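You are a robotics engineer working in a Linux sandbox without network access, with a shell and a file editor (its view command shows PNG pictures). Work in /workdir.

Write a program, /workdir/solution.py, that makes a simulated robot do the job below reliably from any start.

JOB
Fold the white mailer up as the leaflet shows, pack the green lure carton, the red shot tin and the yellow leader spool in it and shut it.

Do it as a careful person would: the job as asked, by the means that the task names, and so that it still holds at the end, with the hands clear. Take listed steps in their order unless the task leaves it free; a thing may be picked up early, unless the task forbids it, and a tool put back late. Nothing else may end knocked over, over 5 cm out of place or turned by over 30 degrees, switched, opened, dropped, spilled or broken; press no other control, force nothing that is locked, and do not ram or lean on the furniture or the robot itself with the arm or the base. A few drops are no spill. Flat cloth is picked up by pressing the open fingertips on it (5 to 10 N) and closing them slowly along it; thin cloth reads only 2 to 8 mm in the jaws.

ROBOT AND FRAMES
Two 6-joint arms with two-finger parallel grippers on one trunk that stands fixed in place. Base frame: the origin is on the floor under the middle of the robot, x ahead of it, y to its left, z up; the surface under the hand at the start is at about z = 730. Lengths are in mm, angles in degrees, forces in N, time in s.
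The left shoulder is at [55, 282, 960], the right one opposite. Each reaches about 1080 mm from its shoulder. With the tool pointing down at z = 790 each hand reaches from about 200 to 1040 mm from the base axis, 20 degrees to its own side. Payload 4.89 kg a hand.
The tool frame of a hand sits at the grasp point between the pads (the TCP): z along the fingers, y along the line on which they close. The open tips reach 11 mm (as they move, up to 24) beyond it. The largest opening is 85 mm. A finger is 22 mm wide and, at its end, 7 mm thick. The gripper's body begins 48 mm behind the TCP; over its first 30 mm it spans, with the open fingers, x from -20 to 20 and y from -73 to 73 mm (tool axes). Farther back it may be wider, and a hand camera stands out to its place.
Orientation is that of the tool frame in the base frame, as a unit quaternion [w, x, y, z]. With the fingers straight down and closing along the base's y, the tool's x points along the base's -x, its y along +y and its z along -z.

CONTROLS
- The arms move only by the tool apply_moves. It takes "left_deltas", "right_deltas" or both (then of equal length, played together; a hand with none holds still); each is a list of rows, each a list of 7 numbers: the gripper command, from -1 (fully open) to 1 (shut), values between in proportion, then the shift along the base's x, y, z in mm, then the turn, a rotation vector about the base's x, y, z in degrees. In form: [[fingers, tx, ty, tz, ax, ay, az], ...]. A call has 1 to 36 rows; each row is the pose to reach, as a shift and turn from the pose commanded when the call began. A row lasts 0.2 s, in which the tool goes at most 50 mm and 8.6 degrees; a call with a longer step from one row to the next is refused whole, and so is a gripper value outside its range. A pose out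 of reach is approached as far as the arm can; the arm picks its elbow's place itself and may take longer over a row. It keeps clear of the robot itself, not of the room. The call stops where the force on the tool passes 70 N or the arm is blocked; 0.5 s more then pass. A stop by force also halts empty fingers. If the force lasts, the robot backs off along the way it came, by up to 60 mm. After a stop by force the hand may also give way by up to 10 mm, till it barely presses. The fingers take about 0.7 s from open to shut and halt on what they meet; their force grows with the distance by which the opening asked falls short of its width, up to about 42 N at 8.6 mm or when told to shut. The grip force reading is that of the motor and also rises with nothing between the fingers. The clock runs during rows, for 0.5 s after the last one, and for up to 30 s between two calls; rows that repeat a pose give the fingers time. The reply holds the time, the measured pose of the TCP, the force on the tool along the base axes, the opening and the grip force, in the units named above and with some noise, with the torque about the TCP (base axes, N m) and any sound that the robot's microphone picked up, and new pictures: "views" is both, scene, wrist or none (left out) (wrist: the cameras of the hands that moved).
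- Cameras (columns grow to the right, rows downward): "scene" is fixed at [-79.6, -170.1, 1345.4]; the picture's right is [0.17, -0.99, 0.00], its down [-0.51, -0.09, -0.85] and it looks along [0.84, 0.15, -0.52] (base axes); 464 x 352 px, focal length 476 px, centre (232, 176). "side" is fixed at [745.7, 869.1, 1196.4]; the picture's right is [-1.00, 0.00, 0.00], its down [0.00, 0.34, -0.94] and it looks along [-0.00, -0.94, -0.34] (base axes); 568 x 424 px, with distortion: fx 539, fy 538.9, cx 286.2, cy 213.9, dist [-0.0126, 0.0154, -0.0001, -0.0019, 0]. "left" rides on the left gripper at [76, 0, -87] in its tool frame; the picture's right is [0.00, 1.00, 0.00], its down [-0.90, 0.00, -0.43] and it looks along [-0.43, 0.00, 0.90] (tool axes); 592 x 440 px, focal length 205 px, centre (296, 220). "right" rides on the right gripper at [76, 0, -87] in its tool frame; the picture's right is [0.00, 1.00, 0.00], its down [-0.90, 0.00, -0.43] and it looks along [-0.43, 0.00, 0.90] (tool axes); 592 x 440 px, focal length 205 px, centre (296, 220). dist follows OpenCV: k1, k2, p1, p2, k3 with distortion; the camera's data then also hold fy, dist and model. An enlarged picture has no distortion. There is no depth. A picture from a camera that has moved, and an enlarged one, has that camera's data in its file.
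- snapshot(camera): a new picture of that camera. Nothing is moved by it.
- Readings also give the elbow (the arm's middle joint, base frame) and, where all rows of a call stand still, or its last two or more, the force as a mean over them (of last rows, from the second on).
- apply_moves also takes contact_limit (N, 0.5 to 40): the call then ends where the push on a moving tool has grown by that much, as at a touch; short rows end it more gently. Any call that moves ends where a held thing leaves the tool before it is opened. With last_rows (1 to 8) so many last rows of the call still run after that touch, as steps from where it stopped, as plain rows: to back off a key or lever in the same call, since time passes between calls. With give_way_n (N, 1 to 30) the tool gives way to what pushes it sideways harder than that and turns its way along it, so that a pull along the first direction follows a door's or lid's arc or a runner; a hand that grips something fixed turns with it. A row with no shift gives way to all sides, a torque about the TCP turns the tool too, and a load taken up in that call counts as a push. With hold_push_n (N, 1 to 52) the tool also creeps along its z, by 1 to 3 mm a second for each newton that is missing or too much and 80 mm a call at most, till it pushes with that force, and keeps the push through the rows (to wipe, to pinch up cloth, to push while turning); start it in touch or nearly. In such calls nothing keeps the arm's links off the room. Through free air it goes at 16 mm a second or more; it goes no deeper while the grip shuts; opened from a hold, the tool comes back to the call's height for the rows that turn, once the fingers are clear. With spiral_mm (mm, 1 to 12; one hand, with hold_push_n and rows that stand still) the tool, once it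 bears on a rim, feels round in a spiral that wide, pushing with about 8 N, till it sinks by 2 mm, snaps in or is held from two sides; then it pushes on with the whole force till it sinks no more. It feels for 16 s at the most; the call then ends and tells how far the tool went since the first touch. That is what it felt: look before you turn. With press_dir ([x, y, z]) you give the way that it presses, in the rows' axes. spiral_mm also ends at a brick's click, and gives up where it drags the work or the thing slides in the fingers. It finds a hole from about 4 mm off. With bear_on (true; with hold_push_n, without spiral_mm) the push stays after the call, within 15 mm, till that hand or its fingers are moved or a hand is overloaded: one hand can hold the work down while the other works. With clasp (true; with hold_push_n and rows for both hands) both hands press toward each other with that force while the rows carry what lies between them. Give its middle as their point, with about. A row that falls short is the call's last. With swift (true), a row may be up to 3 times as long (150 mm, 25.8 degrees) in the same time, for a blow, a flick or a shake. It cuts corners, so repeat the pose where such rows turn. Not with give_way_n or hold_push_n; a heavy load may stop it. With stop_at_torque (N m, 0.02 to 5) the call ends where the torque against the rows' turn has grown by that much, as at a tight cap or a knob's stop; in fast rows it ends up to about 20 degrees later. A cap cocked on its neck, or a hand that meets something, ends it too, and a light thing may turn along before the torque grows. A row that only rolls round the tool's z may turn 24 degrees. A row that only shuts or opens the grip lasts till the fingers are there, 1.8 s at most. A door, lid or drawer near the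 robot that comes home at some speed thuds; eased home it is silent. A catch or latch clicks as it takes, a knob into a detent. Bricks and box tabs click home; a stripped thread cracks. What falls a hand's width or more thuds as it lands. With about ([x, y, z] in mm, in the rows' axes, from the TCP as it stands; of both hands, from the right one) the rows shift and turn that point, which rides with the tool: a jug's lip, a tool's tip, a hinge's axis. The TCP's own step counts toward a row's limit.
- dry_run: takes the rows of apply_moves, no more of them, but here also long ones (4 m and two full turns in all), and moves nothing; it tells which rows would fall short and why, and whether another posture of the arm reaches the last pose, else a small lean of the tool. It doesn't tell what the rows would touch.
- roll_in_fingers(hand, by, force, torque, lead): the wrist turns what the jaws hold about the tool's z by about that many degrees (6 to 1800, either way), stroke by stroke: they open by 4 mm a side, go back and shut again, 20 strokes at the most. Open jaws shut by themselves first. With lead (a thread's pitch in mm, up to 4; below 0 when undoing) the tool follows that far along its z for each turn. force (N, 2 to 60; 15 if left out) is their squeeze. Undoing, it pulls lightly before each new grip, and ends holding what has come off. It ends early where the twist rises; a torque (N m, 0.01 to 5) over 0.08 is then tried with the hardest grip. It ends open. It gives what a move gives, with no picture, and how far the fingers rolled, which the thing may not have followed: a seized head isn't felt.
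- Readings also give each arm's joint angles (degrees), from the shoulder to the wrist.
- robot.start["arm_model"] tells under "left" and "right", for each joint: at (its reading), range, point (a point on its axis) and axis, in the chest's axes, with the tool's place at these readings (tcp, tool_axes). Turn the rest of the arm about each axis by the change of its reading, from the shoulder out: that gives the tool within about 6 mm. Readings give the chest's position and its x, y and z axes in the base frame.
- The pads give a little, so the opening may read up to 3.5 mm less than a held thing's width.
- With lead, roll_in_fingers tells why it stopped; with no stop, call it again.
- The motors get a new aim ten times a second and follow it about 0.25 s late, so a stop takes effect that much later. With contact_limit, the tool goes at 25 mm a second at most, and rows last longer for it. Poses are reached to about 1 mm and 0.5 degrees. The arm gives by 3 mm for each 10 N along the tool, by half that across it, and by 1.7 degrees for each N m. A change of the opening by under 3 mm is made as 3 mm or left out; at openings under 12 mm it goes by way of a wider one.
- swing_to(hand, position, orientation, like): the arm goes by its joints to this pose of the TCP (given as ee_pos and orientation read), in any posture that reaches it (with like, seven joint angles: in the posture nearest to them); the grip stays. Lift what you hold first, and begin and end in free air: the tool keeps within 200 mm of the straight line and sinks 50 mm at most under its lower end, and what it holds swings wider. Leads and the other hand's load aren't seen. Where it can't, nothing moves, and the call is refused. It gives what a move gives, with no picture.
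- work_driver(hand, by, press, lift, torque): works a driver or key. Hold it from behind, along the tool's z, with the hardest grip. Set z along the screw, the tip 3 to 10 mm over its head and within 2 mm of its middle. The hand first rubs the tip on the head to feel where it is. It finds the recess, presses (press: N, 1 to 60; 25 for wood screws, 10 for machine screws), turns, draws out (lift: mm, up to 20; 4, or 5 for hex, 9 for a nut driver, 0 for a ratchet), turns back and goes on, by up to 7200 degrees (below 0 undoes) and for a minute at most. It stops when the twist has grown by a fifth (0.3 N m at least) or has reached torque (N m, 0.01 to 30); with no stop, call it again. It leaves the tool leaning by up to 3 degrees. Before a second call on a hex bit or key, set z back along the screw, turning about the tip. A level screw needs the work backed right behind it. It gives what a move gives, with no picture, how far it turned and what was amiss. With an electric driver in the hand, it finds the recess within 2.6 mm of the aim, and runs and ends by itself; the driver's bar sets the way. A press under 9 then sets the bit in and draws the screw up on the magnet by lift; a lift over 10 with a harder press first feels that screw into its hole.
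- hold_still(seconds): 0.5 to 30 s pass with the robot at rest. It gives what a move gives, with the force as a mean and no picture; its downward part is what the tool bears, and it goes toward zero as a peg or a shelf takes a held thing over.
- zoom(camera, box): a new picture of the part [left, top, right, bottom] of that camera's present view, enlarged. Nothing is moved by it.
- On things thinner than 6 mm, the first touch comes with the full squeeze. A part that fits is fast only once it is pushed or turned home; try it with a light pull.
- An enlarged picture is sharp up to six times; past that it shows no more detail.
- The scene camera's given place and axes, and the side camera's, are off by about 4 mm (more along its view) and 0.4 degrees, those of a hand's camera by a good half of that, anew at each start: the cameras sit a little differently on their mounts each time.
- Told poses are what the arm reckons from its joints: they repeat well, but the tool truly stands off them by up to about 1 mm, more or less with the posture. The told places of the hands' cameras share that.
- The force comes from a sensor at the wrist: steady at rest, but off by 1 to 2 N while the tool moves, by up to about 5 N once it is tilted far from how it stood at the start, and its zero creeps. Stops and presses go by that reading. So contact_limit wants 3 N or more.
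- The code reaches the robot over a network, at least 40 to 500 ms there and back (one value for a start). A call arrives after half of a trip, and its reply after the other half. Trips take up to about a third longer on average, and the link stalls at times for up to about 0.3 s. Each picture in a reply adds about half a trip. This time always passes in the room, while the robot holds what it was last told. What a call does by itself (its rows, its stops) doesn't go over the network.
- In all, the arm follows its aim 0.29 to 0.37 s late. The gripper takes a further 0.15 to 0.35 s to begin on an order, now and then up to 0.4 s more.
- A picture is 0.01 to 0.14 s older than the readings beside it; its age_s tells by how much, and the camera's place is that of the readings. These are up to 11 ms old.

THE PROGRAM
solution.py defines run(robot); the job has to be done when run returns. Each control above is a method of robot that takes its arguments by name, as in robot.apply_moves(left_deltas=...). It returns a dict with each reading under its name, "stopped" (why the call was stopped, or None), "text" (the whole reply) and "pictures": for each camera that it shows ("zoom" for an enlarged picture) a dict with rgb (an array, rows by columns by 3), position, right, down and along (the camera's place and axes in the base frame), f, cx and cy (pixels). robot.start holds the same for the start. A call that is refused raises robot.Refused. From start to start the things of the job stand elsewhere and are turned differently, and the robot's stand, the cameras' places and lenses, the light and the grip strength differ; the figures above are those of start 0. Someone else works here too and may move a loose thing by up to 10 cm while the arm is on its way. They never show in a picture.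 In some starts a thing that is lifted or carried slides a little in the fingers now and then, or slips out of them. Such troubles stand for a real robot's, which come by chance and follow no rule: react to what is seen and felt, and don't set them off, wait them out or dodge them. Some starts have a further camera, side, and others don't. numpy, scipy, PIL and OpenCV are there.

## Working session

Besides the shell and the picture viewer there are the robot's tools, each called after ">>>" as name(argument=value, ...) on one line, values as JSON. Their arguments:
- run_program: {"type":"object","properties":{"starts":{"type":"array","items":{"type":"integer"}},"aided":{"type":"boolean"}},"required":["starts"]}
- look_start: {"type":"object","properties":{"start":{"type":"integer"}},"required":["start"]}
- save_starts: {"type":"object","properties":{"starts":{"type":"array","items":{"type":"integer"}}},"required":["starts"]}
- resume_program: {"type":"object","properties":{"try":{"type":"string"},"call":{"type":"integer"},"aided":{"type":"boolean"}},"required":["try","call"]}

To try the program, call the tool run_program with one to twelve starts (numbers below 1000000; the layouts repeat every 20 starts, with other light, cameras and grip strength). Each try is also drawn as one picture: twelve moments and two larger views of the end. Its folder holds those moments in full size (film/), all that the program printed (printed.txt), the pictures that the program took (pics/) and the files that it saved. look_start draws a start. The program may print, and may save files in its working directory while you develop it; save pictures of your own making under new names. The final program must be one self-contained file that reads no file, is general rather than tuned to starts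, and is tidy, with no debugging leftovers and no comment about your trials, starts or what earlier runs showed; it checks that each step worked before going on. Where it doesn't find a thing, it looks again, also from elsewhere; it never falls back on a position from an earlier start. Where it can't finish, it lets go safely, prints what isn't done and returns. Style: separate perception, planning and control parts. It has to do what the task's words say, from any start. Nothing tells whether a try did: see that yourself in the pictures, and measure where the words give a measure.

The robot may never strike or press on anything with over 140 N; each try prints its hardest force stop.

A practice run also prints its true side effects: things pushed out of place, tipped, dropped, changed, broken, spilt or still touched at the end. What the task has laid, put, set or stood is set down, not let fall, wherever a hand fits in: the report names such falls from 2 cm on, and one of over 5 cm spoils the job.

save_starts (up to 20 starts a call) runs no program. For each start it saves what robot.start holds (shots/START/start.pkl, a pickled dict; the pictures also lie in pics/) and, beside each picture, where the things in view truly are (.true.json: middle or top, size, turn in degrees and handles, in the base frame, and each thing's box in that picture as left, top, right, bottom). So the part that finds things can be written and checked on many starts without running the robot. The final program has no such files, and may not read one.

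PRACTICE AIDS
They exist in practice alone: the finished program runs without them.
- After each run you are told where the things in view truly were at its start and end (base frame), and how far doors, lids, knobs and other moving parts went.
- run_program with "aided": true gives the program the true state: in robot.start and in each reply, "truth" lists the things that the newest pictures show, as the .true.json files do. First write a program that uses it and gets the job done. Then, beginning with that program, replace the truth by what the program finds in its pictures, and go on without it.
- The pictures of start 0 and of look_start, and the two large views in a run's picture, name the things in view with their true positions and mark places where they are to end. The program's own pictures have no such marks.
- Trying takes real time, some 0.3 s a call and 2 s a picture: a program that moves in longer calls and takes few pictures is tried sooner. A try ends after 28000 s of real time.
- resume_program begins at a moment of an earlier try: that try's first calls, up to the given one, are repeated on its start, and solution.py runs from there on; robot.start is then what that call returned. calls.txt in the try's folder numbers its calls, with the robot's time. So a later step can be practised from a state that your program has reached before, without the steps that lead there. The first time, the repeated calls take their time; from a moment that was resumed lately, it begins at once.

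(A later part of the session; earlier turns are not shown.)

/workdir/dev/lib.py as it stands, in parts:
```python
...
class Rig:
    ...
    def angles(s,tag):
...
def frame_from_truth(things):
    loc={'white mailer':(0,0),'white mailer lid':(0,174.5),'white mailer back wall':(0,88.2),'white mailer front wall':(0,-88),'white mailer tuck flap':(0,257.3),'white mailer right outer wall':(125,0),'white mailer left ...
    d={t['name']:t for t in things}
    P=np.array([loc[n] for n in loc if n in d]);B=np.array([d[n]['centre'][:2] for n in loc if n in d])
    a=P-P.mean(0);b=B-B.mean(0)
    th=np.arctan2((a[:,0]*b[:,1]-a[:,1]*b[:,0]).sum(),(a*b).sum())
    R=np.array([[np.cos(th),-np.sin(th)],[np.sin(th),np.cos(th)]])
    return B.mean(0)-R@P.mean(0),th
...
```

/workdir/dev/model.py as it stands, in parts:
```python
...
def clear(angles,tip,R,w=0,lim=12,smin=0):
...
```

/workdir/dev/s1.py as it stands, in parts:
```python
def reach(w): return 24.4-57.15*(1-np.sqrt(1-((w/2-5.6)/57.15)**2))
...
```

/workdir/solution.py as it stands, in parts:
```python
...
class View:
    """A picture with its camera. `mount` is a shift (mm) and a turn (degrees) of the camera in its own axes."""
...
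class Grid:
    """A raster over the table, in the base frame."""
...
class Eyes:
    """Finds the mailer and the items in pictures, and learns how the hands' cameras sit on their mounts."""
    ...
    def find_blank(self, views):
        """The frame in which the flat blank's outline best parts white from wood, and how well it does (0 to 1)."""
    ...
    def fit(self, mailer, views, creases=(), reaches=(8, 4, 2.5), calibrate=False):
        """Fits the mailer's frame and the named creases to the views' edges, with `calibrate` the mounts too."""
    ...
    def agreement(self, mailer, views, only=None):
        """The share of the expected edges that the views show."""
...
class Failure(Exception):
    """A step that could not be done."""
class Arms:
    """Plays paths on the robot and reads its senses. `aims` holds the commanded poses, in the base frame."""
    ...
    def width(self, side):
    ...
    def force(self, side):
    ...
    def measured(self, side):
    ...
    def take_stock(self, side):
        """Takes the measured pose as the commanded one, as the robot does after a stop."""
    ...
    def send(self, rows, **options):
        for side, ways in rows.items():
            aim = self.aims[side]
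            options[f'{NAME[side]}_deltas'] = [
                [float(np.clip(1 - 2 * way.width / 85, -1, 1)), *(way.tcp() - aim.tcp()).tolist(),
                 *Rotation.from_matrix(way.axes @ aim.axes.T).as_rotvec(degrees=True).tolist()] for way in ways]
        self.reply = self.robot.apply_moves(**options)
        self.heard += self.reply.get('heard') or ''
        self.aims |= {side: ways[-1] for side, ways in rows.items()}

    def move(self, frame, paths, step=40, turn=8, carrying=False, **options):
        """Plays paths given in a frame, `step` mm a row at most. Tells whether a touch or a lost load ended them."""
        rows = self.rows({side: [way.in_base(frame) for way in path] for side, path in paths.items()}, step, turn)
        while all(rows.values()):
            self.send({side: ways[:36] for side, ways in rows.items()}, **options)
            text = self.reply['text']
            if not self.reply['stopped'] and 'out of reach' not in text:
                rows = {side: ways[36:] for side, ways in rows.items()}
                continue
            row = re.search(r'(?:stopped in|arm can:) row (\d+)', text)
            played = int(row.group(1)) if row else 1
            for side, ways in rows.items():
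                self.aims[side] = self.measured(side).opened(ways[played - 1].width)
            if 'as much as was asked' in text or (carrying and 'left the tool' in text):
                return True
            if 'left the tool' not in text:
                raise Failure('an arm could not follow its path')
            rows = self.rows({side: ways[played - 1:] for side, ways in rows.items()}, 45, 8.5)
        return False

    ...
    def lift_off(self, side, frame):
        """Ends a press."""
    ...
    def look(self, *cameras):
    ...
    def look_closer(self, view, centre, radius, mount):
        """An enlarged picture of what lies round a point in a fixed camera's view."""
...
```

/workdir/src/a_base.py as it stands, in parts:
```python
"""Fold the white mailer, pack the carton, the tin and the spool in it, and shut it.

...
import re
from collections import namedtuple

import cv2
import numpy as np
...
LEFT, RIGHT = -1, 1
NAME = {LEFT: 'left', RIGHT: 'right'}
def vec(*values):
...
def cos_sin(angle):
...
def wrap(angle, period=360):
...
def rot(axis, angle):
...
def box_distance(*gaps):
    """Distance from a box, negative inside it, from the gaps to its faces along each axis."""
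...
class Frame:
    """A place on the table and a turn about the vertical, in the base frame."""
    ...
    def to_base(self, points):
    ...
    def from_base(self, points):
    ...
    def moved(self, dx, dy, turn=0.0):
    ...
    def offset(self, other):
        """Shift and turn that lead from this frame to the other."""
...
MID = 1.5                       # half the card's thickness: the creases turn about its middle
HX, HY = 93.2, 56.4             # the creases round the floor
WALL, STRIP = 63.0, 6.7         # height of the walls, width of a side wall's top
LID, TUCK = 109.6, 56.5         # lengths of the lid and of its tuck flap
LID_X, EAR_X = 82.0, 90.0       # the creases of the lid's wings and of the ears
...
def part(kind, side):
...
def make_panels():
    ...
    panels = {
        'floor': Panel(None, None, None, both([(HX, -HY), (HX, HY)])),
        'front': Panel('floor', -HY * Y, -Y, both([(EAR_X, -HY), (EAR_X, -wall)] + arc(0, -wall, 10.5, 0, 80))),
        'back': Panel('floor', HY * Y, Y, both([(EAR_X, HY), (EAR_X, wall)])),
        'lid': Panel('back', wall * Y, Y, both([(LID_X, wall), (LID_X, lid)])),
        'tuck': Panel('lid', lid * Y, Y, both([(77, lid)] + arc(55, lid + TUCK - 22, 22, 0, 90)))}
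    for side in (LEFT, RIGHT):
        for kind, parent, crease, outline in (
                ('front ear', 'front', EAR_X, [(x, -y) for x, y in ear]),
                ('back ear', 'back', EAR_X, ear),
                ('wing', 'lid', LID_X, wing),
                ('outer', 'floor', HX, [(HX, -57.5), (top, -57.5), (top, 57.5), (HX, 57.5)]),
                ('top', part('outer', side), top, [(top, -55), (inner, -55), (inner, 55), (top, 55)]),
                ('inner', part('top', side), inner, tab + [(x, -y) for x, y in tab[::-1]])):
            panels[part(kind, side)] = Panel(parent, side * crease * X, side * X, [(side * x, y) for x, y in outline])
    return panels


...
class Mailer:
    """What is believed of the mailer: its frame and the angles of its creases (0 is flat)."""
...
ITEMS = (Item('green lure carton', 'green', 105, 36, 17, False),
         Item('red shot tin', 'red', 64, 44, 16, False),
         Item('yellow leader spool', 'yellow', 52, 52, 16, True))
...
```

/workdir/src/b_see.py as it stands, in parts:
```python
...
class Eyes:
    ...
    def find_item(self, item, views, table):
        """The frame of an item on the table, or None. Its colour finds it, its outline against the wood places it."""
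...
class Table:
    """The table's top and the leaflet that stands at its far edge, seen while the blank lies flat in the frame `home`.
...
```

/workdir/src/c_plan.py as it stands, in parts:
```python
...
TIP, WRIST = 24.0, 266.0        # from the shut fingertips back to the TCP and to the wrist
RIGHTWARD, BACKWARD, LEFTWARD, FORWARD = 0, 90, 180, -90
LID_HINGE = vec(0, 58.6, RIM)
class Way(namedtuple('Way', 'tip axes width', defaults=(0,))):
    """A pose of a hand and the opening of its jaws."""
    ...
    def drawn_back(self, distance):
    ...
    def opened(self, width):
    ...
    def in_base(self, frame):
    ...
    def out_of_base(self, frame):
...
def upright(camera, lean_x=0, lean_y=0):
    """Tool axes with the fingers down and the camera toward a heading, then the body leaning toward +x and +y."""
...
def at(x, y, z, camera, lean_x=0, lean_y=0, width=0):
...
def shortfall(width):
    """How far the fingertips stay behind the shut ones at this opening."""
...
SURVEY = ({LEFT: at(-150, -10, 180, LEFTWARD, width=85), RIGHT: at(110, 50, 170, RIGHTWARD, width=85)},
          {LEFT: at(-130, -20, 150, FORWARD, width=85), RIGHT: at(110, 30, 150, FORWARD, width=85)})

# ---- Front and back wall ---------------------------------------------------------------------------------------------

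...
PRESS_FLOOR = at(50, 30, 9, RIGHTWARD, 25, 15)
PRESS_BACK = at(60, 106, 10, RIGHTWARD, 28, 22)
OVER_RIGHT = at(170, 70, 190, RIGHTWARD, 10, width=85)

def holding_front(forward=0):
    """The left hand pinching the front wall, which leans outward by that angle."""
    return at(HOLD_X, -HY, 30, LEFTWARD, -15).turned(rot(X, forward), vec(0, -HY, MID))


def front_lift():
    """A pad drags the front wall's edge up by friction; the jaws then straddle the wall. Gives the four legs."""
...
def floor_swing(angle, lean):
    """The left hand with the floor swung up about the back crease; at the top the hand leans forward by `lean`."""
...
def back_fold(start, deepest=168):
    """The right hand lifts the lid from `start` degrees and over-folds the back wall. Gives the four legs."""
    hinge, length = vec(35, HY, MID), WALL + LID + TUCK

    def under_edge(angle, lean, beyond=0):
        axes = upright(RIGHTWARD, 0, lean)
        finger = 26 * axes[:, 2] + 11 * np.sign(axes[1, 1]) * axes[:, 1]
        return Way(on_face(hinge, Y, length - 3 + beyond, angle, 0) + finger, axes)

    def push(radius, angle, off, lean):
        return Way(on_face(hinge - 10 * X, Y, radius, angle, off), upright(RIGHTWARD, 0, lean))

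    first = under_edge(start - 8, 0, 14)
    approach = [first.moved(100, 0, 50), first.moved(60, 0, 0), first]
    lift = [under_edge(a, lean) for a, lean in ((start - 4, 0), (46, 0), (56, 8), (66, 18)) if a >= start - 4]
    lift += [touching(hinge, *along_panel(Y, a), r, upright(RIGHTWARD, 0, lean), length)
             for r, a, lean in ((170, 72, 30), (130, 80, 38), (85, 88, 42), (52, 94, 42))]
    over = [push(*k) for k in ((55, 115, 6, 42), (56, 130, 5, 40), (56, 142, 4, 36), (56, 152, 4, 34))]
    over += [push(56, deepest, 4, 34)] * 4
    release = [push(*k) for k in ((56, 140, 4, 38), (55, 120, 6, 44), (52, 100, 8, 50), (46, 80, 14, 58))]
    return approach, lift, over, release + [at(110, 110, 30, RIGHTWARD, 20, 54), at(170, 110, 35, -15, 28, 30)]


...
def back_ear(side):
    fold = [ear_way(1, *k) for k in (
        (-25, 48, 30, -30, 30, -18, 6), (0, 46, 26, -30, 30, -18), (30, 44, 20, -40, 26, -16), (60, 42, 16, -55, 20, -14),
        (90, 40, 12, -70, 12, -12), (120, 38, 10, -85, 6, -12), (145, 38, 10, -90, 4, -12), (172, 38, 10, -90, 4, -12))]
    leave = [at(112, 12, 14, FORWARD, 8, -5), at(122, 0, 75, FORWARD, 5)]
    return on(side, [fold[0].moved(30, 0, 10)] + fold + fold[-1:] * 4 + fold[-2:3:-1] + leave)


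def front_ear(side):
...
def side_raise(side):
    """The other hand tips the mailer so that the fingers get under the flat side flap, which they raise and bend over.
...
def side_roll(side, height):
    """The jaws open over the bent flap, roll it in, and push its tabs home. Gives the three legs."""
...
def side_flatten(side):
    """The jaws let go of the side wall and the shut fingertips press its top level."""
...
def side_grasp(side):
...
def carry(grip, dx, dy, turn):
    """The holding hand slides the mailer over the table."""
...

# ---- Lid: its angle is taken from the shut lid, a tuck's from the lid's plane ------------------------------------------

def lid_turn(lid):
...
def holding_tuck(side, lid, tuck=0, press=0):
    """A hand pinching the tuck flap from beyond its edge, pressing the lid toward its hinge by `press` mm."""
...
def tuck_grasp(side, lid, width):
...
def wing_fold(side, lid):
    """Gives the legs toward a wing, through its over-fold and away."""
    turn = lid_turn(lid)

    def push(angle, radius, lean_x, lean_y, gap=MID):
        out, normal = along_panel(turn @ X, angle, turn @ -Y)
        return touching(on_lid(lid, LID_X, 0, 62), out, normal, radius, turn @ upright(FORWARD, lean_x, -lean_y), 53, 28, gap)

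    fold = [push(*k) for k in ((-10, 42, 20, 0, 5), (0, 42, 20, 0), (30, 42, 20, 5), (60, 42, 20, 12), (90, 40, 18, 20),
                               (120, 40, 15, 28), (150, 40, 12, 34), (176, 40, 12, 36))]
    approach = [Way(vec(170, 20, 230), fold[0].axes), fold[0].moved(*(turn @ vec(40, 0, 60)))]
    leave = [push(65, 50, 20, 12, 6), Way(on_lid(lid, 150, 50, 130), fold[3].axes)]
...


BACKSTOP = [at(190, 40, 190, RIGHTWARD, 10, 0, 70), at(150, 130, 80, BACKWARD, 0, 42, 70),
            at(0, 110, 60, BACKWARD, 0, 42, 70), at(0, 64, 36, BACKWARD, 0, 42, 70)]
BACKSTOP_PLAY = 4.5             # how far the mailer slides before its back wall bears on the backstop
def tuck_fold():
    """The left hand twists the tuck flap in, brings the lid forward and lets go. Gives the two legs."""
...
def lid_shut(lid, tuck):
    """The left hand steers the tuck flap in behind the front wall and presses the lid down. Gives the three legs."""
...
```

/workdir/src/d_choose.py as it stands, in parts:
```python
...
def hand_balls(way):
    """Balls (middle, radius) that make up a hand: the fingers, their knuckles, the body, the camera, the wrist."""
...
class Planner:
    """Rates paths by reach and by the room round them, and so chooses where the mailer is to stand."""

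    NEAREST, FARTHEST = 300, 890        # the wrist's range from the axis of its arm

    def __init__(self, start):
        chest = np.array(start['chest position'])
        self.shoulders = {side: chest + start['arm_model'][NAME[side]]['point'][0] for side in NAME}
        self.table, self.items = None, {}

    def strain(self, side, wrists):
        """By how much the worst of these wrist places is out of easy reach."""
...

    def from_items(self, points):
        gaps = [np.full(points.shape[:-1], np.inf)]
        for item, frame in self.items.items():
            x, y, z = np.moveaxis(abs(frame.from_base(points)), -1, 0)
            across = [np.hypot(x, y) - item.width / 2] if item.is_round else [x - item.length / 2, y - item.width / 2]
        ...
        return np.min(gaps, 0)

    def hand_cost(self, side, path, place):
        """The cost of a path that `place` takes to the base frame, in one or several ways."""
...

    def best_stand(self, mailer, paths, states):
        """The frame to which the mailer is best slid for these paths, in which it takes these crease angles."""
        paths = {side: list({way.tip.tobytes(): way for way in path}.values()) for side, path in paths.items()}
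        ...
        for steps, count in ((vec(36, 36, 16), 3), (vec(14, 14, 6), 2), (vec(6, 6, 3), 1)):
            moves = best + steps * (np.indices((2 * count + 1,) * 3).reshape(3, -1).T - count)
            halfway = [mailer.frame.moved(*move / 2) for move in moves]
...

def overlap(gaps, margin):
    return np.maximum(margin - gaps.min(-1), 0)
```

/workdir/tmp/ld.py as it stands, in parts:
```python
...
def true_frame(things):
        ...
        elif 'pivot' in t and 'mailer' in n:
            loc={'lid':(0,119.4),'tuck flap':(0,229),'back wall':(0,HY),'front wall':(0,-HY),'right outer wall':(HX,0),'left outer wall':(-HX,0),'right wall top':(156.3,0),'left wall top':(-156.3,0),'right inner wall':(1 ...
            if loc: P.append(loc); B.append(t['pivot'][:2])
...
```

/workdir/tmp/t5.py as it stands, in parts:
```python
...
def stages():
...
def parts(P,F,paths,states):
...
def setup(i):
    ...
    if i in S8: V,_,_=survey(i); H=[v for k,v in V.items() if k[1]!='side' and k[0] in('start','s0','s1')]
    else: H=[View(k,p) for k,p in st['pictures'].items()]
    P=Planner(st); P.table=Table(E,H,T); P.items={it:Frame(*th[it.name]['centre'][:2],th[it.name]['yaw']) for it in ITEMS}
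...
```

```bash
cd /workdir && python3 - <<'P'
p='src/c_plan.py'; s=open(p).read()
s=s.replace("[fold[0].moved(30, 0, 10)]","[fold[0].moved(22, 0, 8)]").replace("at(170, 110, 35, -15, 28, 30)","at(165, 110, 35, -15, 26, 30)")
s=s.replace("[Way(vec(170, 20, 230), fold[0].axes), ","[at(160, 20, 230, FORWARD, 8), ").replace("at(190, 40, 190, RIGHTWARD, 10, 0, 70)","at(185, 40, 190, RIGHTWARD, 0, 0, 70)")
s=s.replace("OVER_RIGHT = at(170, 70, 190, RIGHTWARD, 10, width=85)","OVER_RIGHT = at(170, 50, 170, RIGHTWARD, 0, width=85)\nOVER_LEFT = at(-150, -50, 170, -135, 0, width=85)")
s=s.replace('''# ---- Lid:''','''# ---- Items -----------------------------------------------------------------------------------------------------------

Grasp = namedtuple('Grasp', 'way span effort')
CARRY_LOW, CARRY_HIGH = 32, 88


def item_grasps(item):
    """Ways to take an item, in its own frame: the pose with the jaws open, the width they meet, how awkward it is."""
    grasps = []
    for camera in range(0, 360, 20 if item.is_round else 90):
        span = item.width if camera % 180 == 0 else item.length
        for lean, tilt, play in product((0, -8, 8, -16, 16, -24, 24, -32), (0, -8, 8), (26, 14)):
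            axes = rot(Z, camera) @ upright(RIGHTWARD, lean, tilt)
            lowest = 11 * cos_sin(abs(lean))[1] + (span + play) / 2 * cos_sin(abs(tilt))[1]
            way = Way(vec(0, 0, 4 + lowest) + axes[:, 2] * shortfall(span), axes, min(span + play, 85)) if span < 75 else None
            if way:
                grasps.append(Grasp(way, span, 0.25 * abs(lean) + 2.5 * abs(tilt) + 0.4 * (26 - play) + 0.2 * (span - item.width)))
    return grasps


def in_mailer(grasp, turn, height):
    """The pose that holds the item in the mailer's middle, its foot at a height."""
    return grasp.way.turned(rot(Z, turn), 0 * Z).moved(0, 0, height).opened(grasp.span - 9)


# ---- Lid:''')
open(p,'w').write(s)
p='src/a_base.py'; s=open(p).read()
s=s.replace("from collections import namedtuple\n","from collections import namedtuple\nfrom itertools import product\n")
open(p,'w').write(s)
p='src/d_choose.py'; s=open(p).read()
s=s.replace("300, 890 ","294, 890 ")
s=s.replace('''    def from_items(self, points):
        gaps = [np.full(points.shape[:-1], np.inf)]
        for item, frame in self.items.items():
''','''    def within_reach(self, side, way, frame):
        """A pose in free air, shifted toward or away from the arm until it is in easy reach."""
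        arm = frame.to_base(way.drawn_back(WRIST).tip) - self.shoulders[side]
        out = np.linalg.norm(arm[:2])
        wanted = np.clip(out, self.NEAREST, np.sqrt(self.FARTHEST ** 2 - arm[2] ** 2))
        return way.moved(*(vec(*arm[:2], 0) * (wanted / out - 1)) @ frame.axes)

    def roll(self, side, way):
        """The wrist's roll in a pose of the base frame: 0 with the camera toward the arm's own axis."""
        home, camera = self.shoulders[side] - way.drawn_back(WRIST).tip, np.cross(way.axes[:, 1], -Z)
        return wrap(np.degrees(np.arctan2(camera[1], camera[0]) - np.arctan2(home[1], home[0])))

    def from_items(self, points):
        gaps = [np.full(points.shape[:-1], np.inf)]
        for item, frame in self.items.items():
''')
s=s.replace('''    def best_stand(self, mailer, paths, states):
        """The frame to which the mailer is best slid for these paths, in which it takes these crease angles."""''','''    def best_stand(self, mailer, paths, states, may_turn=True):
        """The shift and turn by which the mailer is best slid for these paths and these sets of crease angles."""''')
s=s.replace("moves = best + steps * (np","moves = best + steps * (1, 1, may_turn) * (np")
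s=s.replace('''

def overlap(''','''
    def best_grasp(self, item, place, mailer, height):
        """The grasp of an item that lies at `place`, and its turn in the mailer, for the left hand."""
        def cost(grasp, turn):
            take, put = grasp.way.in_base(place), in_mailer(grasp, turn, height).opened(grasp.span + 6)
            rolls = self.roll(LEFT, take), self.roll(LEFT, put.in_base(mailer.frame))
            balls = np.array(hand_balls(take.out_of_base(mailer.frame)) + hand_balls(put))
            return (self.hand_cost(LEFT, [take, take.moved(0, 0, CARRY_LOW)], np.asarray) + grasp.effort
                    + 3 * self.strain(LEFT, mailer.frame.to_base(put.drawn_back(WRIST).tip)[None])
                    + 2 * overlap(from_tray(balls[:, :3]) - balls[:, 3], 4)
                    + 2 * max(np.max(np.abs(rolls)) - 150, 0) + 0.04 * abs(rolls[0] - rolls[1]))

        return min(product(item_grasps(item), (0, 180)), key=lambda choice: cost(*choice))


def from_tray(points):
    """Distance from the walls of the folded mailer and from its lid, which leans back."""
    x, y, z = abs(points[:, 0]), points[:, 1], points[:, 2]
    walls = np.maximum(box_distance(x - 96, abs(y) - 58, z - 66), -box_distance(x - 84, abs(y) - 54))
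    _, inward, radius = ((points - LID_HINGE) @ lid_turn(120)).T
    return np.minimum(walls, box_distance(x - 135, abs(inward) - 8, abs(radius - 83) - 83))


def overlap(''')
open(p,'w').write(s)
P
cat > src/f_job.py <<'E'


# ======================================================================================================================
# Control: the job, step by step
# ======================================================================================================================

def joined(*legs):
    return [way for leg in legs for way in leg]


class Job:
    def __init__(self, robot):
        self.arms, self.eyes, self.planner = Arms(robot), Eyes(), Planner(robot.start)
        self.first_views = [View(camera, picture) for camera, picture in robot.start['pictures'].items()]
        self.mailer, self.stack = None, 2 * MID

    def steps(self):
        return [('finding the mailer', self.survey),
                ('raising the front wall', self.raise_front),
                ('creasing the back wall', self.swing_floor),
                ('raising the back wall', self.raise_back),
                ('folding the right ears', lambda: self.fold_ears(RIGHT)),
                ('locking the right wall', lambda: self.lock_side(RIGHT)),
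                ('changing hands', self.change_hands),
                ('folding the left ears', lambda: self.fold_ears(LEFT)),
                ('locking the left wall', lambda: self.lock_side(LEFT)),
                ('setting the tray ready', self.set_ready),
                *((f'packing the {item.name}', lambda item=item: self.pack(item)) for item in ITEMS),
                ('folding the wings', self.fold_wings),
                ('folding the tuck flap', self.fold_tuck),
                ('shutting the lid', self.shut_lid)]

    # ---- Helpers

    def move(self, paths, step=40, **options):
        return self.arms.move(self.mailer.frame, paths, step, **options)

    def rest_at(self, poses):
        """Takes hands to poses in free air, or as near as they easily reach, and lets them settle."""
        frame = self.mailer.frame
        self.move({side: [self.planner.within_reach(side, way, frame)] * 2 for side, way in poses.items()}, 45)

    def aim(self, side):
        return self.arms.aim(side, self.mailer.frame)

    def pinching(self, side, layers=1):
        return 1.2 < self.arms.width(side) < 4 * layers + 1.5

    def set_angles(self, side=None, **angles):
        self.mailer.angles |= {part(name.replace('_', ' '), side) if side else name: a for name, a in angles.items()}

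    def inspect(self, *creases):
        """Looks at the mailer with both hands and brings its frame and the named creases up to date."""
        self.mailer = self.eyes.fit(self.mailer, self.arms.look('left', 'right'), creases)

    def slide_for(self, side, paths, *states):
        """The hand that holds the mailer slides it to where the next paths have reach and room."""
        shift = self.planner.best_stand(self.mailer, paths, (self.mailer.angles, *states))
        if shift.any():
            self.move({side: carry(self.aim(side), *shift)})
            self.mailer.frame = self.mailer.frame.moved(*shift)

    # ---- The flat blank

    def spot_blank(self, views):
        """Updates the flat blank's frame from the views. Gives how far it was from the old one, inf if it is unseen."""
        old, close = self.mailer, [view for view in views if view.camera in NAME.values()]
        found = old and self.eyes.fit(old, close, reaches=(10, 5, 2.5))
        if not found or self.eyes.agreement(found, close) < 0.75:
            found = self.eyes.fit(Mailer(self.eyes.find_blank(views)[0]), close, reaches=(14, 8, 4, 2.5))
        if self.eyes.agreement(found, close) < 0.55:
            return np.inf
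        self.mailer = found
        return np.linalg.norm(old.frame.offset(found.frame) * (1, 1, 2.5)) if old else 0

    def survey(self):
        """Finds the blank, looks at it from two sides to learn the cameras' mounts, and maps the table."""
        self.spot_blank(self.first_views)
        for x, z in ((450, 330), (620, 380)):
            if self.mailer is None:
                self.arms.move(Frame(0, 0, 0), {side: [at(x, -170 * side, z, LEFTWARD, width=85)] * 2 for side in NAME})
                self.spot_blank(self.arms.look('left', 'right', 'scene'))
        for _ in range(4 if self.mailer else 0):
            views, shifts = [], []
            for poses in SURVEY:
                self.rest_at(poses)
                views += self.arms.look('left', 'right')
                shifts.append(self.spot_blank(views[-2:]))
            if shifts[0] < np.inf and shifts[1] < 12:
                self.mailer = self.eyes.fit(self.mailer, views, calibrate=True)
                views += [view for view in self.first_views if view.camera != 'side']
                self.planner.table = Table(self.eyes, views, self.mailer.frame)
                self.note_items(views)
                return
        raise Failure('the blank is not to be seen')

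    def note_items(self, views, items=ITEMS):
        found = {item: self.eyes.find_item(item, views, self.planner.table) for item in items}
        self.planner.items |= {item: frame for item, frame in found.items() if frame}

    def pin_blank(self):
        """Presses the blank's floor to the table where the left hand can work on it, and measures it there."""
        lift = front_lift()
        paths = {LEFT: joined(*lift, [floor_swing(98, 12)]), RIGHT: [PRESS_FLOOR, PRESS_BACK]}
        for _ in range(6):
            self.rest_at({LEFT: lift[0][0], RIGHT: PRESS_FLOOR.moved(0, 0, 80)})
            if self.spot_blank(self.arms.look('left', 'right')) > 15:
                self.rest_at(SURVEY[0])
                self.spot_blank(self.arms.look('left', 'right', 'scene'))
                continue
            if self.planner.cost([self.mailer.frame], paths, [{}])[0] > 45:
                shift = self.planner.best_stand(self.mailer, paths, [{}], may_turn=False)
                if np.linalg.norm(shift) > 12:
                    self.drag_blank(*shift[:2])
                    continue
            self.move({RIGHT: [PRESS_FLOOR]}, 30)
            self.arms.press(RIGHT, 35)
            if self.spot_blank(self.arms.look('left')) < 15:
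                return
            self.arms.lift_off(RIGHT, self.mailer.frame)
        raise Failure('the blank could not be pinned down')

    def drag_blank(self, dx, dy):
        self.rest_at({LEFT: OVER_LEFT.moved(-60, -40, 0), RIGHT: DRAG.moved(0, 0, 70)})
        self.move({RIGHT: [DRAG]}, 30)
        self.arms.press(RIGHT, 12)
        self.move({RIGHT: [self.aim(RIGHT).moved(dx, dy, 0)]}, 10, hold_push_n=12, press_dir=[0, 0, -1])
        self.arms.lift_off(RIGHT, self.mailer.frame)
        self.mailer.frame = self.mailer.frame.moved(dx, dy)

    # ---- Front and back wall

    def raise_front(self):
        for _ in range(3):
            self.pin_blank()
            for leg, step in zip(front_lift(), (30, 4, 12, 16)):
                self.move({LEFT: leg}, step)
            self.arms.lift_off(RIGHT, self.mailer.frame)
            if self.pinching(LEFT):
                return self.set_angles(front=90)
            self.move({LEFT: [self.aim(LEFT).opened(60)] * 3 + [self.aim(LEFT).opened(60).moved(0, 0, 70)]})
        raise Failure('the fingers did not catch the front wall')

    def swing_floor(self):
        """With the back wall pressed to the table, the floor is swung up, so that the back wall keeps a set."""
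        frame = self.mailer.frame
        lean = min((-10, -4, 2, 8, 14, 20), key=lambda lean: 0.1 * lean + self.planner.hand_cost(
            LEFT, [floor_swing(angle, lean) for angle in (30, 60, 98)], frame.to_base))
        self.move({RIGHT: [PRESS_BACK.moved(0, 0, 20), PRESS_BACK]}, 30)
        self.arms.press(RIGHT, 30)
        self.move({LEFT: [floor_swing(angle, lean) for angle in (*np.linspace(0, 98, 11)[1:], 98, 85, 72, 58, 45)]}, 30)
        self.arms.lift_off(RIGHT, frame)
        self.move({RIGHT: [at(185, 110, 90, RIGHTWARD, 10), at(195, 100, 190, RIGHTWARD)]}, 45)
        self.move({LEFT: [floor_swing(angle, lean) for angle in (34, 22, 11, 0)]}, 25)
        self.set_angles(back=41)
        self.rest_at({RIGHT: OVER_RIGHT.moved(15, 30, 0)})
        self.inspect('back', 'lid')
        if not self.pinching(LEFT) or self.mailer.angles['back'] < 25:
            raise Failure('the back wall took no set')

    def raise_back(self):
        upright_back = {'back': 86, 'lid': -34, part('back ear', LEFT): -29, part('back ear', RIGHT): -29}
        approach, lift, over, release = legs = back_fold(self.mailer.angles['back'])
        self.slide_for(LEFT, {LEFT: [holding_front(25), holding_front(-3)], RIGHT: joined(*legs)}, upright_back)
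        self.move({LEFT: [holding_front(25)], RIGHT: approach}, 45)
        self.move({RIGHT: lift}, 22)
        self.move({RIGHT: over}, 15)
        self.move({LEFT: [holding_front(-3)] * 4 + [holding_front()]}, turn=5)
        self.move({RIGHT: release + release[-1:]}, 30)
        self.mailer.angles |= upright_back
        self.inspect(*upright_back)

    # ---- Ears and side walls

    def slide_for_side(self, side):
        legs = side_raise(side)
        working = joined(back_ear(side), front_ear(side), *(leg[0] for leg in legs), *side_roll(side, 75))
        self.slide_for(-side, {side: working, -side: joined(*(leg[1] for leg in legs))})

    def fold_ears(self, side):
        if side == RIGHT:
            self.slide_for_side(side)
        back, front = back_ear(side), front_ear(side)
        self.move({side: [back[0].moved(0, -20, 35)] * (side == LEFT) + back[:2]})
        self.move({side: back[2:] + front + front[-1:]}, 23)
        self.set_angles(side, back_ear=90, front_ear=90)
        self.inspect('back', 'lid', part('back ear', side), part('front ear', side))

    def lock_side(self, side):
        for (working, holding), step in zip(side_raise(side), (40, 16, 17)):
            self.move({side: working, -side: holding}, step)
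        self.arms.heard = ''
        for leg in side_roll(side, self.aim(side).tip[2]):
            self.move({side: leg}, 12)
        self.move({side: side_flatten(side)}, 25)
        self.set_angles(side, outer=90, top=90, inner=90)
        if 'click' not in self.arms.heard:
            raise Failure('the tabs did not click home')

    def change_hands(self):
        self.move({RIGHT: side_grasp(RIGHT)})
        if not self.pinching(RIGHT, 3):
            raise Failure('the fingers did not catch the right wall')
        free = self.aim(LEFT).opened(30)
        self.move({LEFT: [free] * 3 + [free.drawn_back(70)]})
        self.rest_at({LEFT: OVER_LEFT})
        self.inspect('front', 'back', 'lid', part('back ear', LEFT))
        self.slide_for_side(LEFT)

    # ---- Packing

    def set_ready(self):
        """Slides the tray to where the lid can be worked on, and lets go of it."""
        self.rest_at({LEFT: OVER_LEFT})
        self.inspect('lid')
        self.slide_for(RIGHT, {
            RIGHT: joined(tuck_grasp(RIGHT, 124, 60), [holding_tuck(RIGHT, 78)], *wing_fold(RIGHT, 78), BACKSTOP),
            LEFT: joined(*wing_fold(LEFT, 85), tuck_grasp(LEFT, 78, 40), *tuck_fold(), *lid_shut(80, 56))})
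        free = self.aim(RIGHT).opened(26)
        self.move({RIGHT: [free] * 3 + [free.moved(0, 0, 65)]})
        self.rest_at({LEFT: OVER_LEFT, RIGHT: OVER_RIGHT.moved(10, -50, 0)})
        self.inspect('lid')

    def look_for(self, item):
        """Looks at an item from close above, and for it from elsewhere if it is not there. Gives its frame."""
        table = self.planner.table
        spots = [self.planner.items.get(item)] + [table.frame.moved(x, table.low[1] + 130) for x in (-300, -480, -120)]
        for spot in filter(None, spots):
            for _ in range(3):
                place = self.mailer.frame.from_base(spot.origin)
                self.rest_at({LEFT: at(place[0], place[1] + 10, 110, FORWARD, 0, -12, 85)})
                found = self.eyes.find_item(item, self.arms.look('left'), table)
                if found and np.linalg.norm(found.origin - spot.origin) < 45:
                    return found
                spot = found or self.eyes.find_item(item, self.arms.look('scene'), table)
                if not spot:
                    break
        raise Failure('it is not to be seen')

    def take(self, item):
        """Takes an item off the table. Gives the pose in which it is to be let go."""
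        place = self.look_for(item)
        for _ in range(6):
            self.planner.items.pop(item, None)
            grasp, turn = self.planner.best_grasp(item, place, self.mailer, self.stack)
            self.planner.items[item] = place
            grip = grasp.way.in_base(place).out_of_base(self.mailer.frame)
            self.move({LEFT: [grip.moved(0, 0, 70)] + [grip.moved(0, 0, 35)] * 2}, 45)
            planned, place = place, self.eyes.find_item(item, self.arms.look('left'), self.planner.table)
            if place and np.linalg.norm(place.origin - planned.origin) < 15:
                turned = 0 if item.is_round else wrap(place.yaw - planned.yaw, 180)
                grip = grasp.way.in_base(Frame(place.x, place.y, planned.yaw + turned)).out_of_base(self.mailer.frame)
                self.move({LEFT: [grip] + [grip.opened(grasp.span - 9)] * 4}, 15)
                if abs(self.arms.width(LEFT) - grasp.span + 1.5) < 4.5:
                    return in_mailer(grasp, turn, self.stack)
                self.move({LEFT: [grip] * 3})
            self.move({LEFT: [grip.moved(0, 0, 90)]})
            place = self.look_for(item)
        raise Failure('it could not be grasped')

    def pack(self, item):
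        for _ in range(5):
            put = self.take(item)
            start = self.aim(LEFT)
            over = put.moved(0, 0, CARRY_HIGH - self.stack)
            route = [start.moved(0, 0, CARRY_LOW), over.moved(-175, -10, CARRY_LOW - CARRY_HIGH), over.moved(-170, -10, 0)]
            if start.tip[0] > -190:
                route = [start.moved(0, 0, CARRY_HIGH)]
            lost = self.move({LEFT: route + [over] * 2}, 35, carrying=True)
            if not lost:
                self.inspect()
                lost = self.move({LEFT: [over, put.moved(0, 0, 9)]}, 20, carrying=True)
            if not lost:
                self.move({LEFT: [put.moved(0, 0, -4)]}, 3, carrying=True, contact_limit=4)
                free = self.aim(LEFT).opened(put.width + 15)
                self.move({LEFT: [free] * 3 + [free.moved(0, 0, 100 - self.stack)]}, 25)
                self.stack += item.height
                del self.planner.items[item]
                return
            self.move({LEFT: [self.aim(LEFT).moved(0, 0, 60)]})
        raise Failure('it kept slipping from the fingers')

    # ---- The lid

    def fold_wings(self):
        self.rest_at({LEFT: OVER_LEFT, RIGHT: OVER_RIGHT})
        self.inspect('lid')
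        lid = 90 - self.mailer.angles['lid']
        self.move({RIGHT: [at(160, 60, 260, RIGHTWARD, 12, 15, 60)] + tuck_grasp(RIGHT, lid, 60)})
        if not self.pinching(RIGHT):
            raise Failure('the fingers did not catch the tuck flap')
        self.move({RIGHT: [holding_tuck(RIGHT, angle, 0, 3) for angle in np.linspace(lid, 85, 6)[1:]]}, 25)
        for leg, step in zip(wing_fold(LEFT, 85), (40, 25, 30)):
            self.move({LEFT: leg}, step)
        grasp = tuck_grasp(LEFT, 78, 40)
        self.move({RIGHT: [holding_tuck(RIGHT, 78, 0, 3)], LEFT: [at(-150, -30, 230, LEFTWARD, -20, -12, 40), grasp[0]]})
        self.move({LEFT: grasp + [holding_tuck(LEFT, 78, 0, 3)]})
        if not self.pinching(LEFT):
            raise Failure('the fingers did not catch the tuck flap')
        free = holding_tuck(RIGHT, 78).opened(40)
        self.move({RIGHT: [free] * 3 + tuck_grasp(RIGHT, 78, 40)[:1]})
        for leg, step in zip(wing_fold(RIGHT, 78), (40, 25, 30)):
            self.move({RIGHT: leg}, step)
        self.set_angles(lid=12)
        for side in NAME:
            self.set_angles(side, wing=92)
        self.rest_at({RIGHT: BACKSTOP[0]})
        self.inspect(part('wing', LEFT), part('wing', RIGHT))

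    def fold_tuck(self):
        self.move({RIGHT: BACKSTOP})
        for leg, step in zip(tuck_fold(), (20, 25)):
            self.move({LEFT: leg}, step)
        self.mailer.frame = self.mailer.frame.moved(0, BACKSTOP_PLAY)
        self.set_angles(lid=5, tuck=56)

    def shut_lid(self):
        approach, steer, press = lid_shut(80, 56)
        self.move({LEFT: approach[:1] * 2})
        self.inspect('lid', 'tuck')
        self.move({LEFT: approach})
        self.move({LEFT: steer}, 12)
        self.move({LEFT: press}, 10)
        self.move({LEFT: [press[-1].moved(0, 0, 60)], RIGHT: BACKSTOP[-2:-1]})
        self.rest_at({LEFT: OVER_LEFT, RIGHT: at(120, 100, 150, BACKWARD - 45, width=85)})
        self.set_angles(lid=90, tuck=90)
        self.inspect('lid')

    def give_up(self):
        """Opens the hands and lifts them clear."""
        table = Frame(0, 0, 0)
        for side in NAME:
            self.arms.take_stock(side)
            free = self.arms.aim(side, table).opened(min(self.arms.width(side) + 25, 85))
            try:
                self.arms.move(table, {side: [free] * 3 + [free.drawn_back(40), free.drawn_back(40).moved(0, 0, 70)]}, 20)
            except (Failure, self.arms.robot.Refused):
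                continue


def run(robot):
    job = Job(robot)
    steps = job.steps()
    for index, (name, step) in enumerate(steps):
        try:
            step()
        except (Failure, robot.Refused) as reason:
            job.give_up()
            print(f'Stopped while {name}: {reason}. Not done: {", ".join(name for name, _ in steps[index:])}.')
            return
    print('The mailer is folded, packed and shut.')
E
sed -i 's/^PRESS_FLOOR = .*/DRAG = at(0, 45, 9, RIGHTWARD)\n&/' src/c_plan.py
cat > dev/hook.py <<'E'


# ---------------------------------------------------------------- dev hook
import pickle, base64, zlib, traceback
np.set_printoptions(precision=1, suppress=True, linewidth=200)
CREASE={'back wall':'back','front wall':'front','lid':'lid','tuck flap':'tuck'}
for _s in ('left','right'): CREASE|={f'{_s} {a}':f'{_s} {b}' for a,b in (('front ear','front ear'),('back ear','back ear'),('lid wing','wing'),('outer wall','outer'),('wall top','top'),('inner wall','inner'))}
def short(n): return ''.join(w[0] for w in n.split()).upper() if ' ' in n else n[:2]
class Spy:
    def __init__(s,r,k=0): s._r=r; s.k=k; s.truth={}; s.t=r.start.get('time_s',0); s.note(r.start); s.log=open('moves.txt','w')
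    def note(s,rep):
        for t in rep.get('truth') or []: s.truth[t['name']]=(t,s.k)
    def __getattr__(s,n):
        v=getattr(s._r,n)
        if n in ('start','Refused'): return v
        def f(**kw):
            s.k+=1; rep=v(**kw); s.note(rep); s.t=rep.get('time_s',s.t)
            if n=='apply_moves':
                s.moved=s.k; x=[l[:230] for l in rep['text'].split('\n') if 'out of reach' in l or l.startswith('stopped')]
                if x and 'as much as was asked' not in x[0] or rep.get('heard'): print(f'   !{s.k}',rep.get('heard') or '',*x)
            return rep
        return f
    def fresh(s): return {n:t for n,(t,k) in s.truth.items() if k>getattr(s,'moved',-1)}
def true_mailer(T,old):
    P=[];B=[]; ang={CREASE[n[13:]]:t['now'] for n,t in T.items() if n[13:] in CREASE and 'now' in t}
    for n,loc in (('back wall',(0,HY)),('front wall',(0,-HY)),('right outer wall',(HX,0)),('left outer wall',(-HX,0))):
        if 'white mailer '+n in T: P.append(loc); B.append(T['white mailer '+n]['pivot'][:2])
    if 'white mailer' in T: P.append((0,0)); B.append(T['white mailer']['centre'][:2])
    if len(P)<3: return Mailer(old.frame,old.angles|ang),ang
    P=np.array(P,float);B=np.array(B,float);a=P-P.mean(0);b=B-B.mean(0)
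    th=np.degrees(np.arctan2((a[:,0]*b[:,1]-a[:,1]*b[:,0]).sum(),(a*b).sum()))
    return Mailer(Frame(*(B.mean(0)-rot(Z,th)[:2,:2]@P.mean(0)),th),old.angles|ang),ang
def fr(f): return (f.x,f.y,f.yaw)
def show(a): return ' '.join(f'{short(n)}{v:.0f}' for n,v in a.items() if abs(v)>1.5)
def dump_state(job):
    P=job.planner; t=P.table
    d=dict(frame=fr(job.mailer.frame),angles=job.mailer.angles,mounts=job.eyes.mounts,aims={s:tuple(w) for s,w in job.arms.aims.items()},stack=job.stack,
      items={i.name:fr(f) for i,f in P.items.items()},shoulders=P.shoulders,table=dict(frame=fr(t.frame),low=t.low,high=t.high,leaflet=t.leaflet,glow=t.grid.low),
      reply={k:v for k,v in job.arms.reply.items() if k not in('pictures','truth','arm_model')},first=[(v.camera,{k:(x if k!='rgb' else np.zeros_like(x)) for k,x in v.data.items()}) for v in job.first_views])
    return base64.b64encode(zlib.compress(pickle.dumps(d))).decode()
def load_state(robot,txt):
    d=pickle.loads(zlib.decompress(base64.b64decode(txt))); job=DevJob.__new__(DevJob)
    job.arms=Arms.__new__(Arms); job.arms.robot=robot; job.arms.reply=d['reply']; job.arms.heard=''; job.arms.aims={s:Way(*w) for s,w in d['aims'].items()}
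    job.eyes=Eyes(); job.eyes.mounts=d['mounts']; P=job.planner=Planner.__new__(Planner); P.shoulders=d['shoulders']; P.items={i:Frame(*d['items'][i.name]) for i in ITEMS if i.name in d['items']}
    t=P.table=Table.__new__(Table); x=d['table']; t.frame=Frame(*x['frame']); t.low,t.high,t.leaflet=x['low'],x['high'],x['leaflet']; t.grid=Grid(x['glow'],x['glow']+1400,4)
    job.mailer=Mailer(Frame(*d['frame']),d['angles']); job.stack=d['stack']; job.first_views=[View(*v) for v in d['first']]
    return job
class DevJob(Job):
    def move(self,paths,step=40,**o):
        try: return Job.move(self,paths,step,**o)
        finally:
            A=self.arms; R=A.robot; F=self.mailer.frame
            R.log.write(f'{R.k} t{R.t:.1f} '+' | '.join(f"{NAME[s][0]}{'*' if s in paths else ' '}{A.measured(s).out_of_base(F).tip} e{A.measured(s).out_of_base(F).tip-A.aim(s,F).tip} F{A.force(s)@F.axes} w{A.width(s)}" for s in NAME)+'\n'); R.log.flush()
    def slide_for(self,*a):
        f=self.mailer.frame; Job.slide_for(self,*a)
        if f is not self.mailer.frame: print('   slide',f.offset(self.mailer.frame).round())
    def inspect(self,*creases,**kw):
        R=self.arms.robot; old=Mailer(self.mailer.frame,self.mailer.angles); views=[]; look=self.arms.look
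        def spy_look(*c): v=look(*c); views.extend(v); return v
        self.arms.look=spy_look; out=None
        try:
            if USE_TRUTH: self.arms.look('left','right')
            else: out=Job.inspect(self,*creases,**kw)
        finally: del self.arms.look
        if ZOOM:
            sc=[v for v in self.first_views if v.camera=='scene'][0]; views.append(self.arms.look_closer(sc,old.frame.to_base(vec(0,30,70)),170,np.zeros(6)))
        true,ang=true_mailer(R.fresh(),old)
        pickle.dump(dict(views=[(v.camera,v.data) for v in views],old=(fr(old.frame),old.angles),true=(fr(true.frame),true.angles),seen=ang,mounts=self.eyes.mounts,creases=creases,step=R.step,things=R.fresh()),open(f'look{R.k:03d}.pkl','wb'))
        msg=f'   look{R.k} reckon{true.frame.offset(old.frame)} {show(ang)}'
        if USE_TRUTH: self.mailer=true
        else: msg+=f' | vision{true.frame.offset(self.mailer.frame)} '+' '.join(f'{short(c)}{self.mailer.angles.get(c,0):.0f}' for c in creases)
        print(msg); return out
def run(robot):
    st=globals().get('STATE'); R=Spy(robot,st['k'] if st else 0); job=load_state(R,st['state']) if st else DevJob(R); states={}
    for i,(name,step) in enumerate(job.steps()):
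        if st and i<st['step']: continue
        if i>=UNTIL: break
        R.step=name
        if job.mailer:
            states[i]=dict(k=R.k,step=i,state=dump_state(job)); pickle.dump(states,open('states.pkl','wb'))
        print(f'{i}@{R.k} t{R.t:.0f} {name}')
        try: step()
        except Exception as e:
            print('FAILED',R.k,repr(e)[:300],[f'{f.name}:{f.lineno}' for f in traceback.extract_tb(e.__traceback__)][1:])
            if job.mailer:
                try:
                    vs=job.arms.look('scene','left','right'); t,a=true_mailer(R.fresh(),job.mailer); print('   now',t.frame.offset(job.mailer.frame),show(a),[job.arms.width(s) for s in NAME])
                except Exception as e2: print(e2)
            return
    print('END',R.k,R.t)
E
cat > mk.sh <<'E'
#!/bin/bash
# final:  ./mk.sh        dev: ./mk.sh dev [USE_TRUTH=1] [ZOOM=1] [UNTIL=99] [FROM=run:step]
cat src/*.py > solution.py
if [ "$1" = dev ]; then shift
  cat dev/hook.py >> solution.py; printf 'USE_TRUTH=0\nZOOM=0\nUNTIL=99\n' >> solution.py
  for a in "$@"; do case $a in
    FROM=*) python3 - "${a#FROM=}" >> solution.py <<'P'
import pickle,sys,glob
r,k=sys.argv[1].split(':'); d=pickle.load(open(glob.glob(f'runs/{r}*/states.pkl')[0],'rb'))[int(k)]; print('STATE=',repr(d)); print('resume at call',d['k'],file=sys.stderr)
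P
    ;; *.py) cat $a >> solution.py;; *) echo "$a" >> solution.py;; esac; done
fi
python3 -m py_compile solution.py
E
chmod +x mk.sh; cat > tmp/t6.py <<'E'
import sys; a=sys.argv; __name__='x'; exec(open('tmp/t5.py').read())
for i in range(20):
    P,T=setup(i); F=T
    for n,now,paths,states in stages(): F=F.moved(*P.best_stand(Mailer(F,now),paths,states))
    o=f'{i} {T.offset(F).round().astype(int)}'; h=3
    for it in ITEMS:
        pl=P.items.pop(it); t=time.time(); g,turn=P.best_grasp(it,pl,Mailer(F),h); take=g.way.in_base(pl); put=in_mailer(g,turn,h); h+=it.height
        B=np.array(hand_balls(put.opened(g.span+6))); z=g.way.axes
        o+=f' | {it.colour[0]} sp{g.span} w{g.way.width} lean{-np.degrees(np.arcsin(z[2,0])):.0f} tilt{np.degrees(np.arcsin(z[2,1])):.0f} roll{P.roll(LEFT,take):.0f}>{P.roll(LEFT,put.in_base(F)):.0f} tray{(from_tray(B[:,:3])-B[:,3]).min():.0f}'+parts(P,Frame(0,0,0),{LEFT:[take.out_of_base(Frame(0,0,0))]},[{}]).split(' cl')[0].split(' edge')[0]
    print(o,f'{time.time()-t:.1f}')
E
python3 tmp/t6.py | grep -v table
```

```text
0 [-2 -2  7] | g sp36 w62 lean8 tilt0 roll61>88 tray-6 | r sp64 w85 lean-0 tilt0 roll-67>-5 tray14 | y sp52 w78 lean-16 tilt0 roll-139>-51 tray5 1.0
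1 [  0 -30   0] | g sp36 w62 lean-0 tilt0 roll-26>-98 tray-7 | r sp64 w85 lean-0 tilt0 roll40>-8 tray14 | y sp52 w78 lean-8 tilt0 roll-116>-55 tray11 1.0
2 [-16 -24   0] | g sp36 w62 lean16 tilt0 roll-58>-99 tray-7 | r sp64 w85 lean-0 tilt0 roll-59>-4 tray14 | y sp52 w78 lean-0 tilt0 roll95>26 tray18 1.1
3 [-28   0   0] | g sp36 w62 lean-0 tilt0 roll142>89 tray-7 | r sp64 w85 lean-0 tilt0 roll8>-1 tray14 | y sp52 w78 lean-0 tilt0 roll94>89 tray6 1.0
4 [-53 -77  97] | g sp36 w62 lean-0 tilt0 roll26>10 tray-7 | r sp64 w85 lean-0 tilt0 roll142>100 tray14 | y sp52 w78 lean-0 tilt0 roll23>-30 tray11 1.1
5 [110  -9   3] | g sp36 w62 lean16 tilt0 roll-20>-94 tray-7 | r sp64 w85 lean24 tilt8 roll-10>7 tray8 | y sp52 w78 lean16 tilt0 roll15>-9 tray15 1.1
6 [ 50 -36   0] | g sp36 w62 lean-0 tilt0 roll149>81 tray-7 | r sp64 w85 lean-0 tilt0 roll-47>-9 tray14 | y sp52 w78 lean-0 tilt0 roll-3>81 tray6 1.1
7 [ -8 -86   0] | g sp36 w62 lean-0 tilt0 roll-43>-90 tray-7 | r sp64 w85 lean8 tilt0 roll71>-0 tray14 | y sp52 w78 lean-0 tilt0 roll48>50 tray11 1.1
8 [  0 -94   0] | g sp36 w62 lean8 tilt0 roll15>98 tray-6 | r sp64 w85 lean-0 tilt0 roll12>5 tray14 | y sp52 w78 lean-0 tilt0 roll23>55 tray11 1.0
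9 [ -2 -27  -4] | g sp36 w62 lean-0 tilt0 roll-137>-84 tray-7 | r sp64 w85 lean-0 tilt0 roll10>6 tray14 | y sp52 w78 lean-0 tilt0 roll126>136 tray11 0.9
10 [  8 -58   0] | g sp36 w62 lean-0 tilt0 roll8>82 tray-7 | r sp64 w85 lean-0 tilt0 roll-57>-8 tray14 | y sp52 w78 lean-0 tilt0 roll-128>-98 tray6 1.0
11 [ 23 -39  19] | g sp36 w62 lean-0 tilt0 roll110>94 tray-7 | r sp64 w85 lean-0 tilt0 roll34>4 tray14 | y sp52 w78 lean16 tilt0 roll-41>-71 tray7 1.0
12 [-73  -4  -7] | g sp36 w62 lean-0 tilt0 roll12>96 tray-7 | r sp64 w85 lean-0 tilt0 roll87>6 tray14 | y sp52 w78 lean-0 tilt0 roll109>116 tray8 1.0
13 [ 2 -6  0] | g sp36 w62 lean16 tilt0 roll67>81 tray-7 | r sp64 w85 lean-0 tilt0 roll-26>-15 tray14 | y sp52 w78 lean-0 tilt0 roll81>55 tray8 1.0
14 [  0 -66   0] | g sp36 w62 lean-0 tilt0 roll0>-88 tray-7 | r sp64 w85 lean-0 tilt0 roll75>2 tray14 | y sp52 w78 lean-0 tilt0 roll26>-48 tray11 1.0
15 [ -6 -66   0] | g sp36 w62 lean-0 tilt0 roll86>98 tray-7 | r sp64 w85 lean24 tilt0 roll17>10 tray9 | y sp52 w78 lean-0 tilt0 roll63>78 tray8 1.0
16 [-41 -38  16] | g sp36 w62 lean-0 tilt0 roll85>88 tray-7 | r sp64 w85 lean-0 tilt0 roll32>-2 tray14 | y sp52 w78 lean-0 tilt0 roll58>-32 tray18 1.0
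17 [-28   2  -7] | g sp36 w62 lean-0 tilt0 roll-23>-89 tray-7 | r sp64 w85 lean-0 tilt0 roll-77>1 tray14 | y sp52 w78 lean-0 tilt0 roll36>-29 tray18 1.2
18 [127 136 -30] | g sp36 w62 lean-0 tilt0 roll-41>-94 tray-7 | r sp64 w85 lean-0 tilt0 roll17>-4 tray14 | y sp52 w78 lean-0 tilt0 roll13>46 tray11 1.0
19 [-14 -72 -10] | g sp36 w62 lean-0 tilt0 roll21>89 tray-7 | r sp64 w85 lean-0 tilt0 roll54>-1 tray14 | y sp52 w78 lean-0 tilt0 roll114>109 tray8 1.0
```

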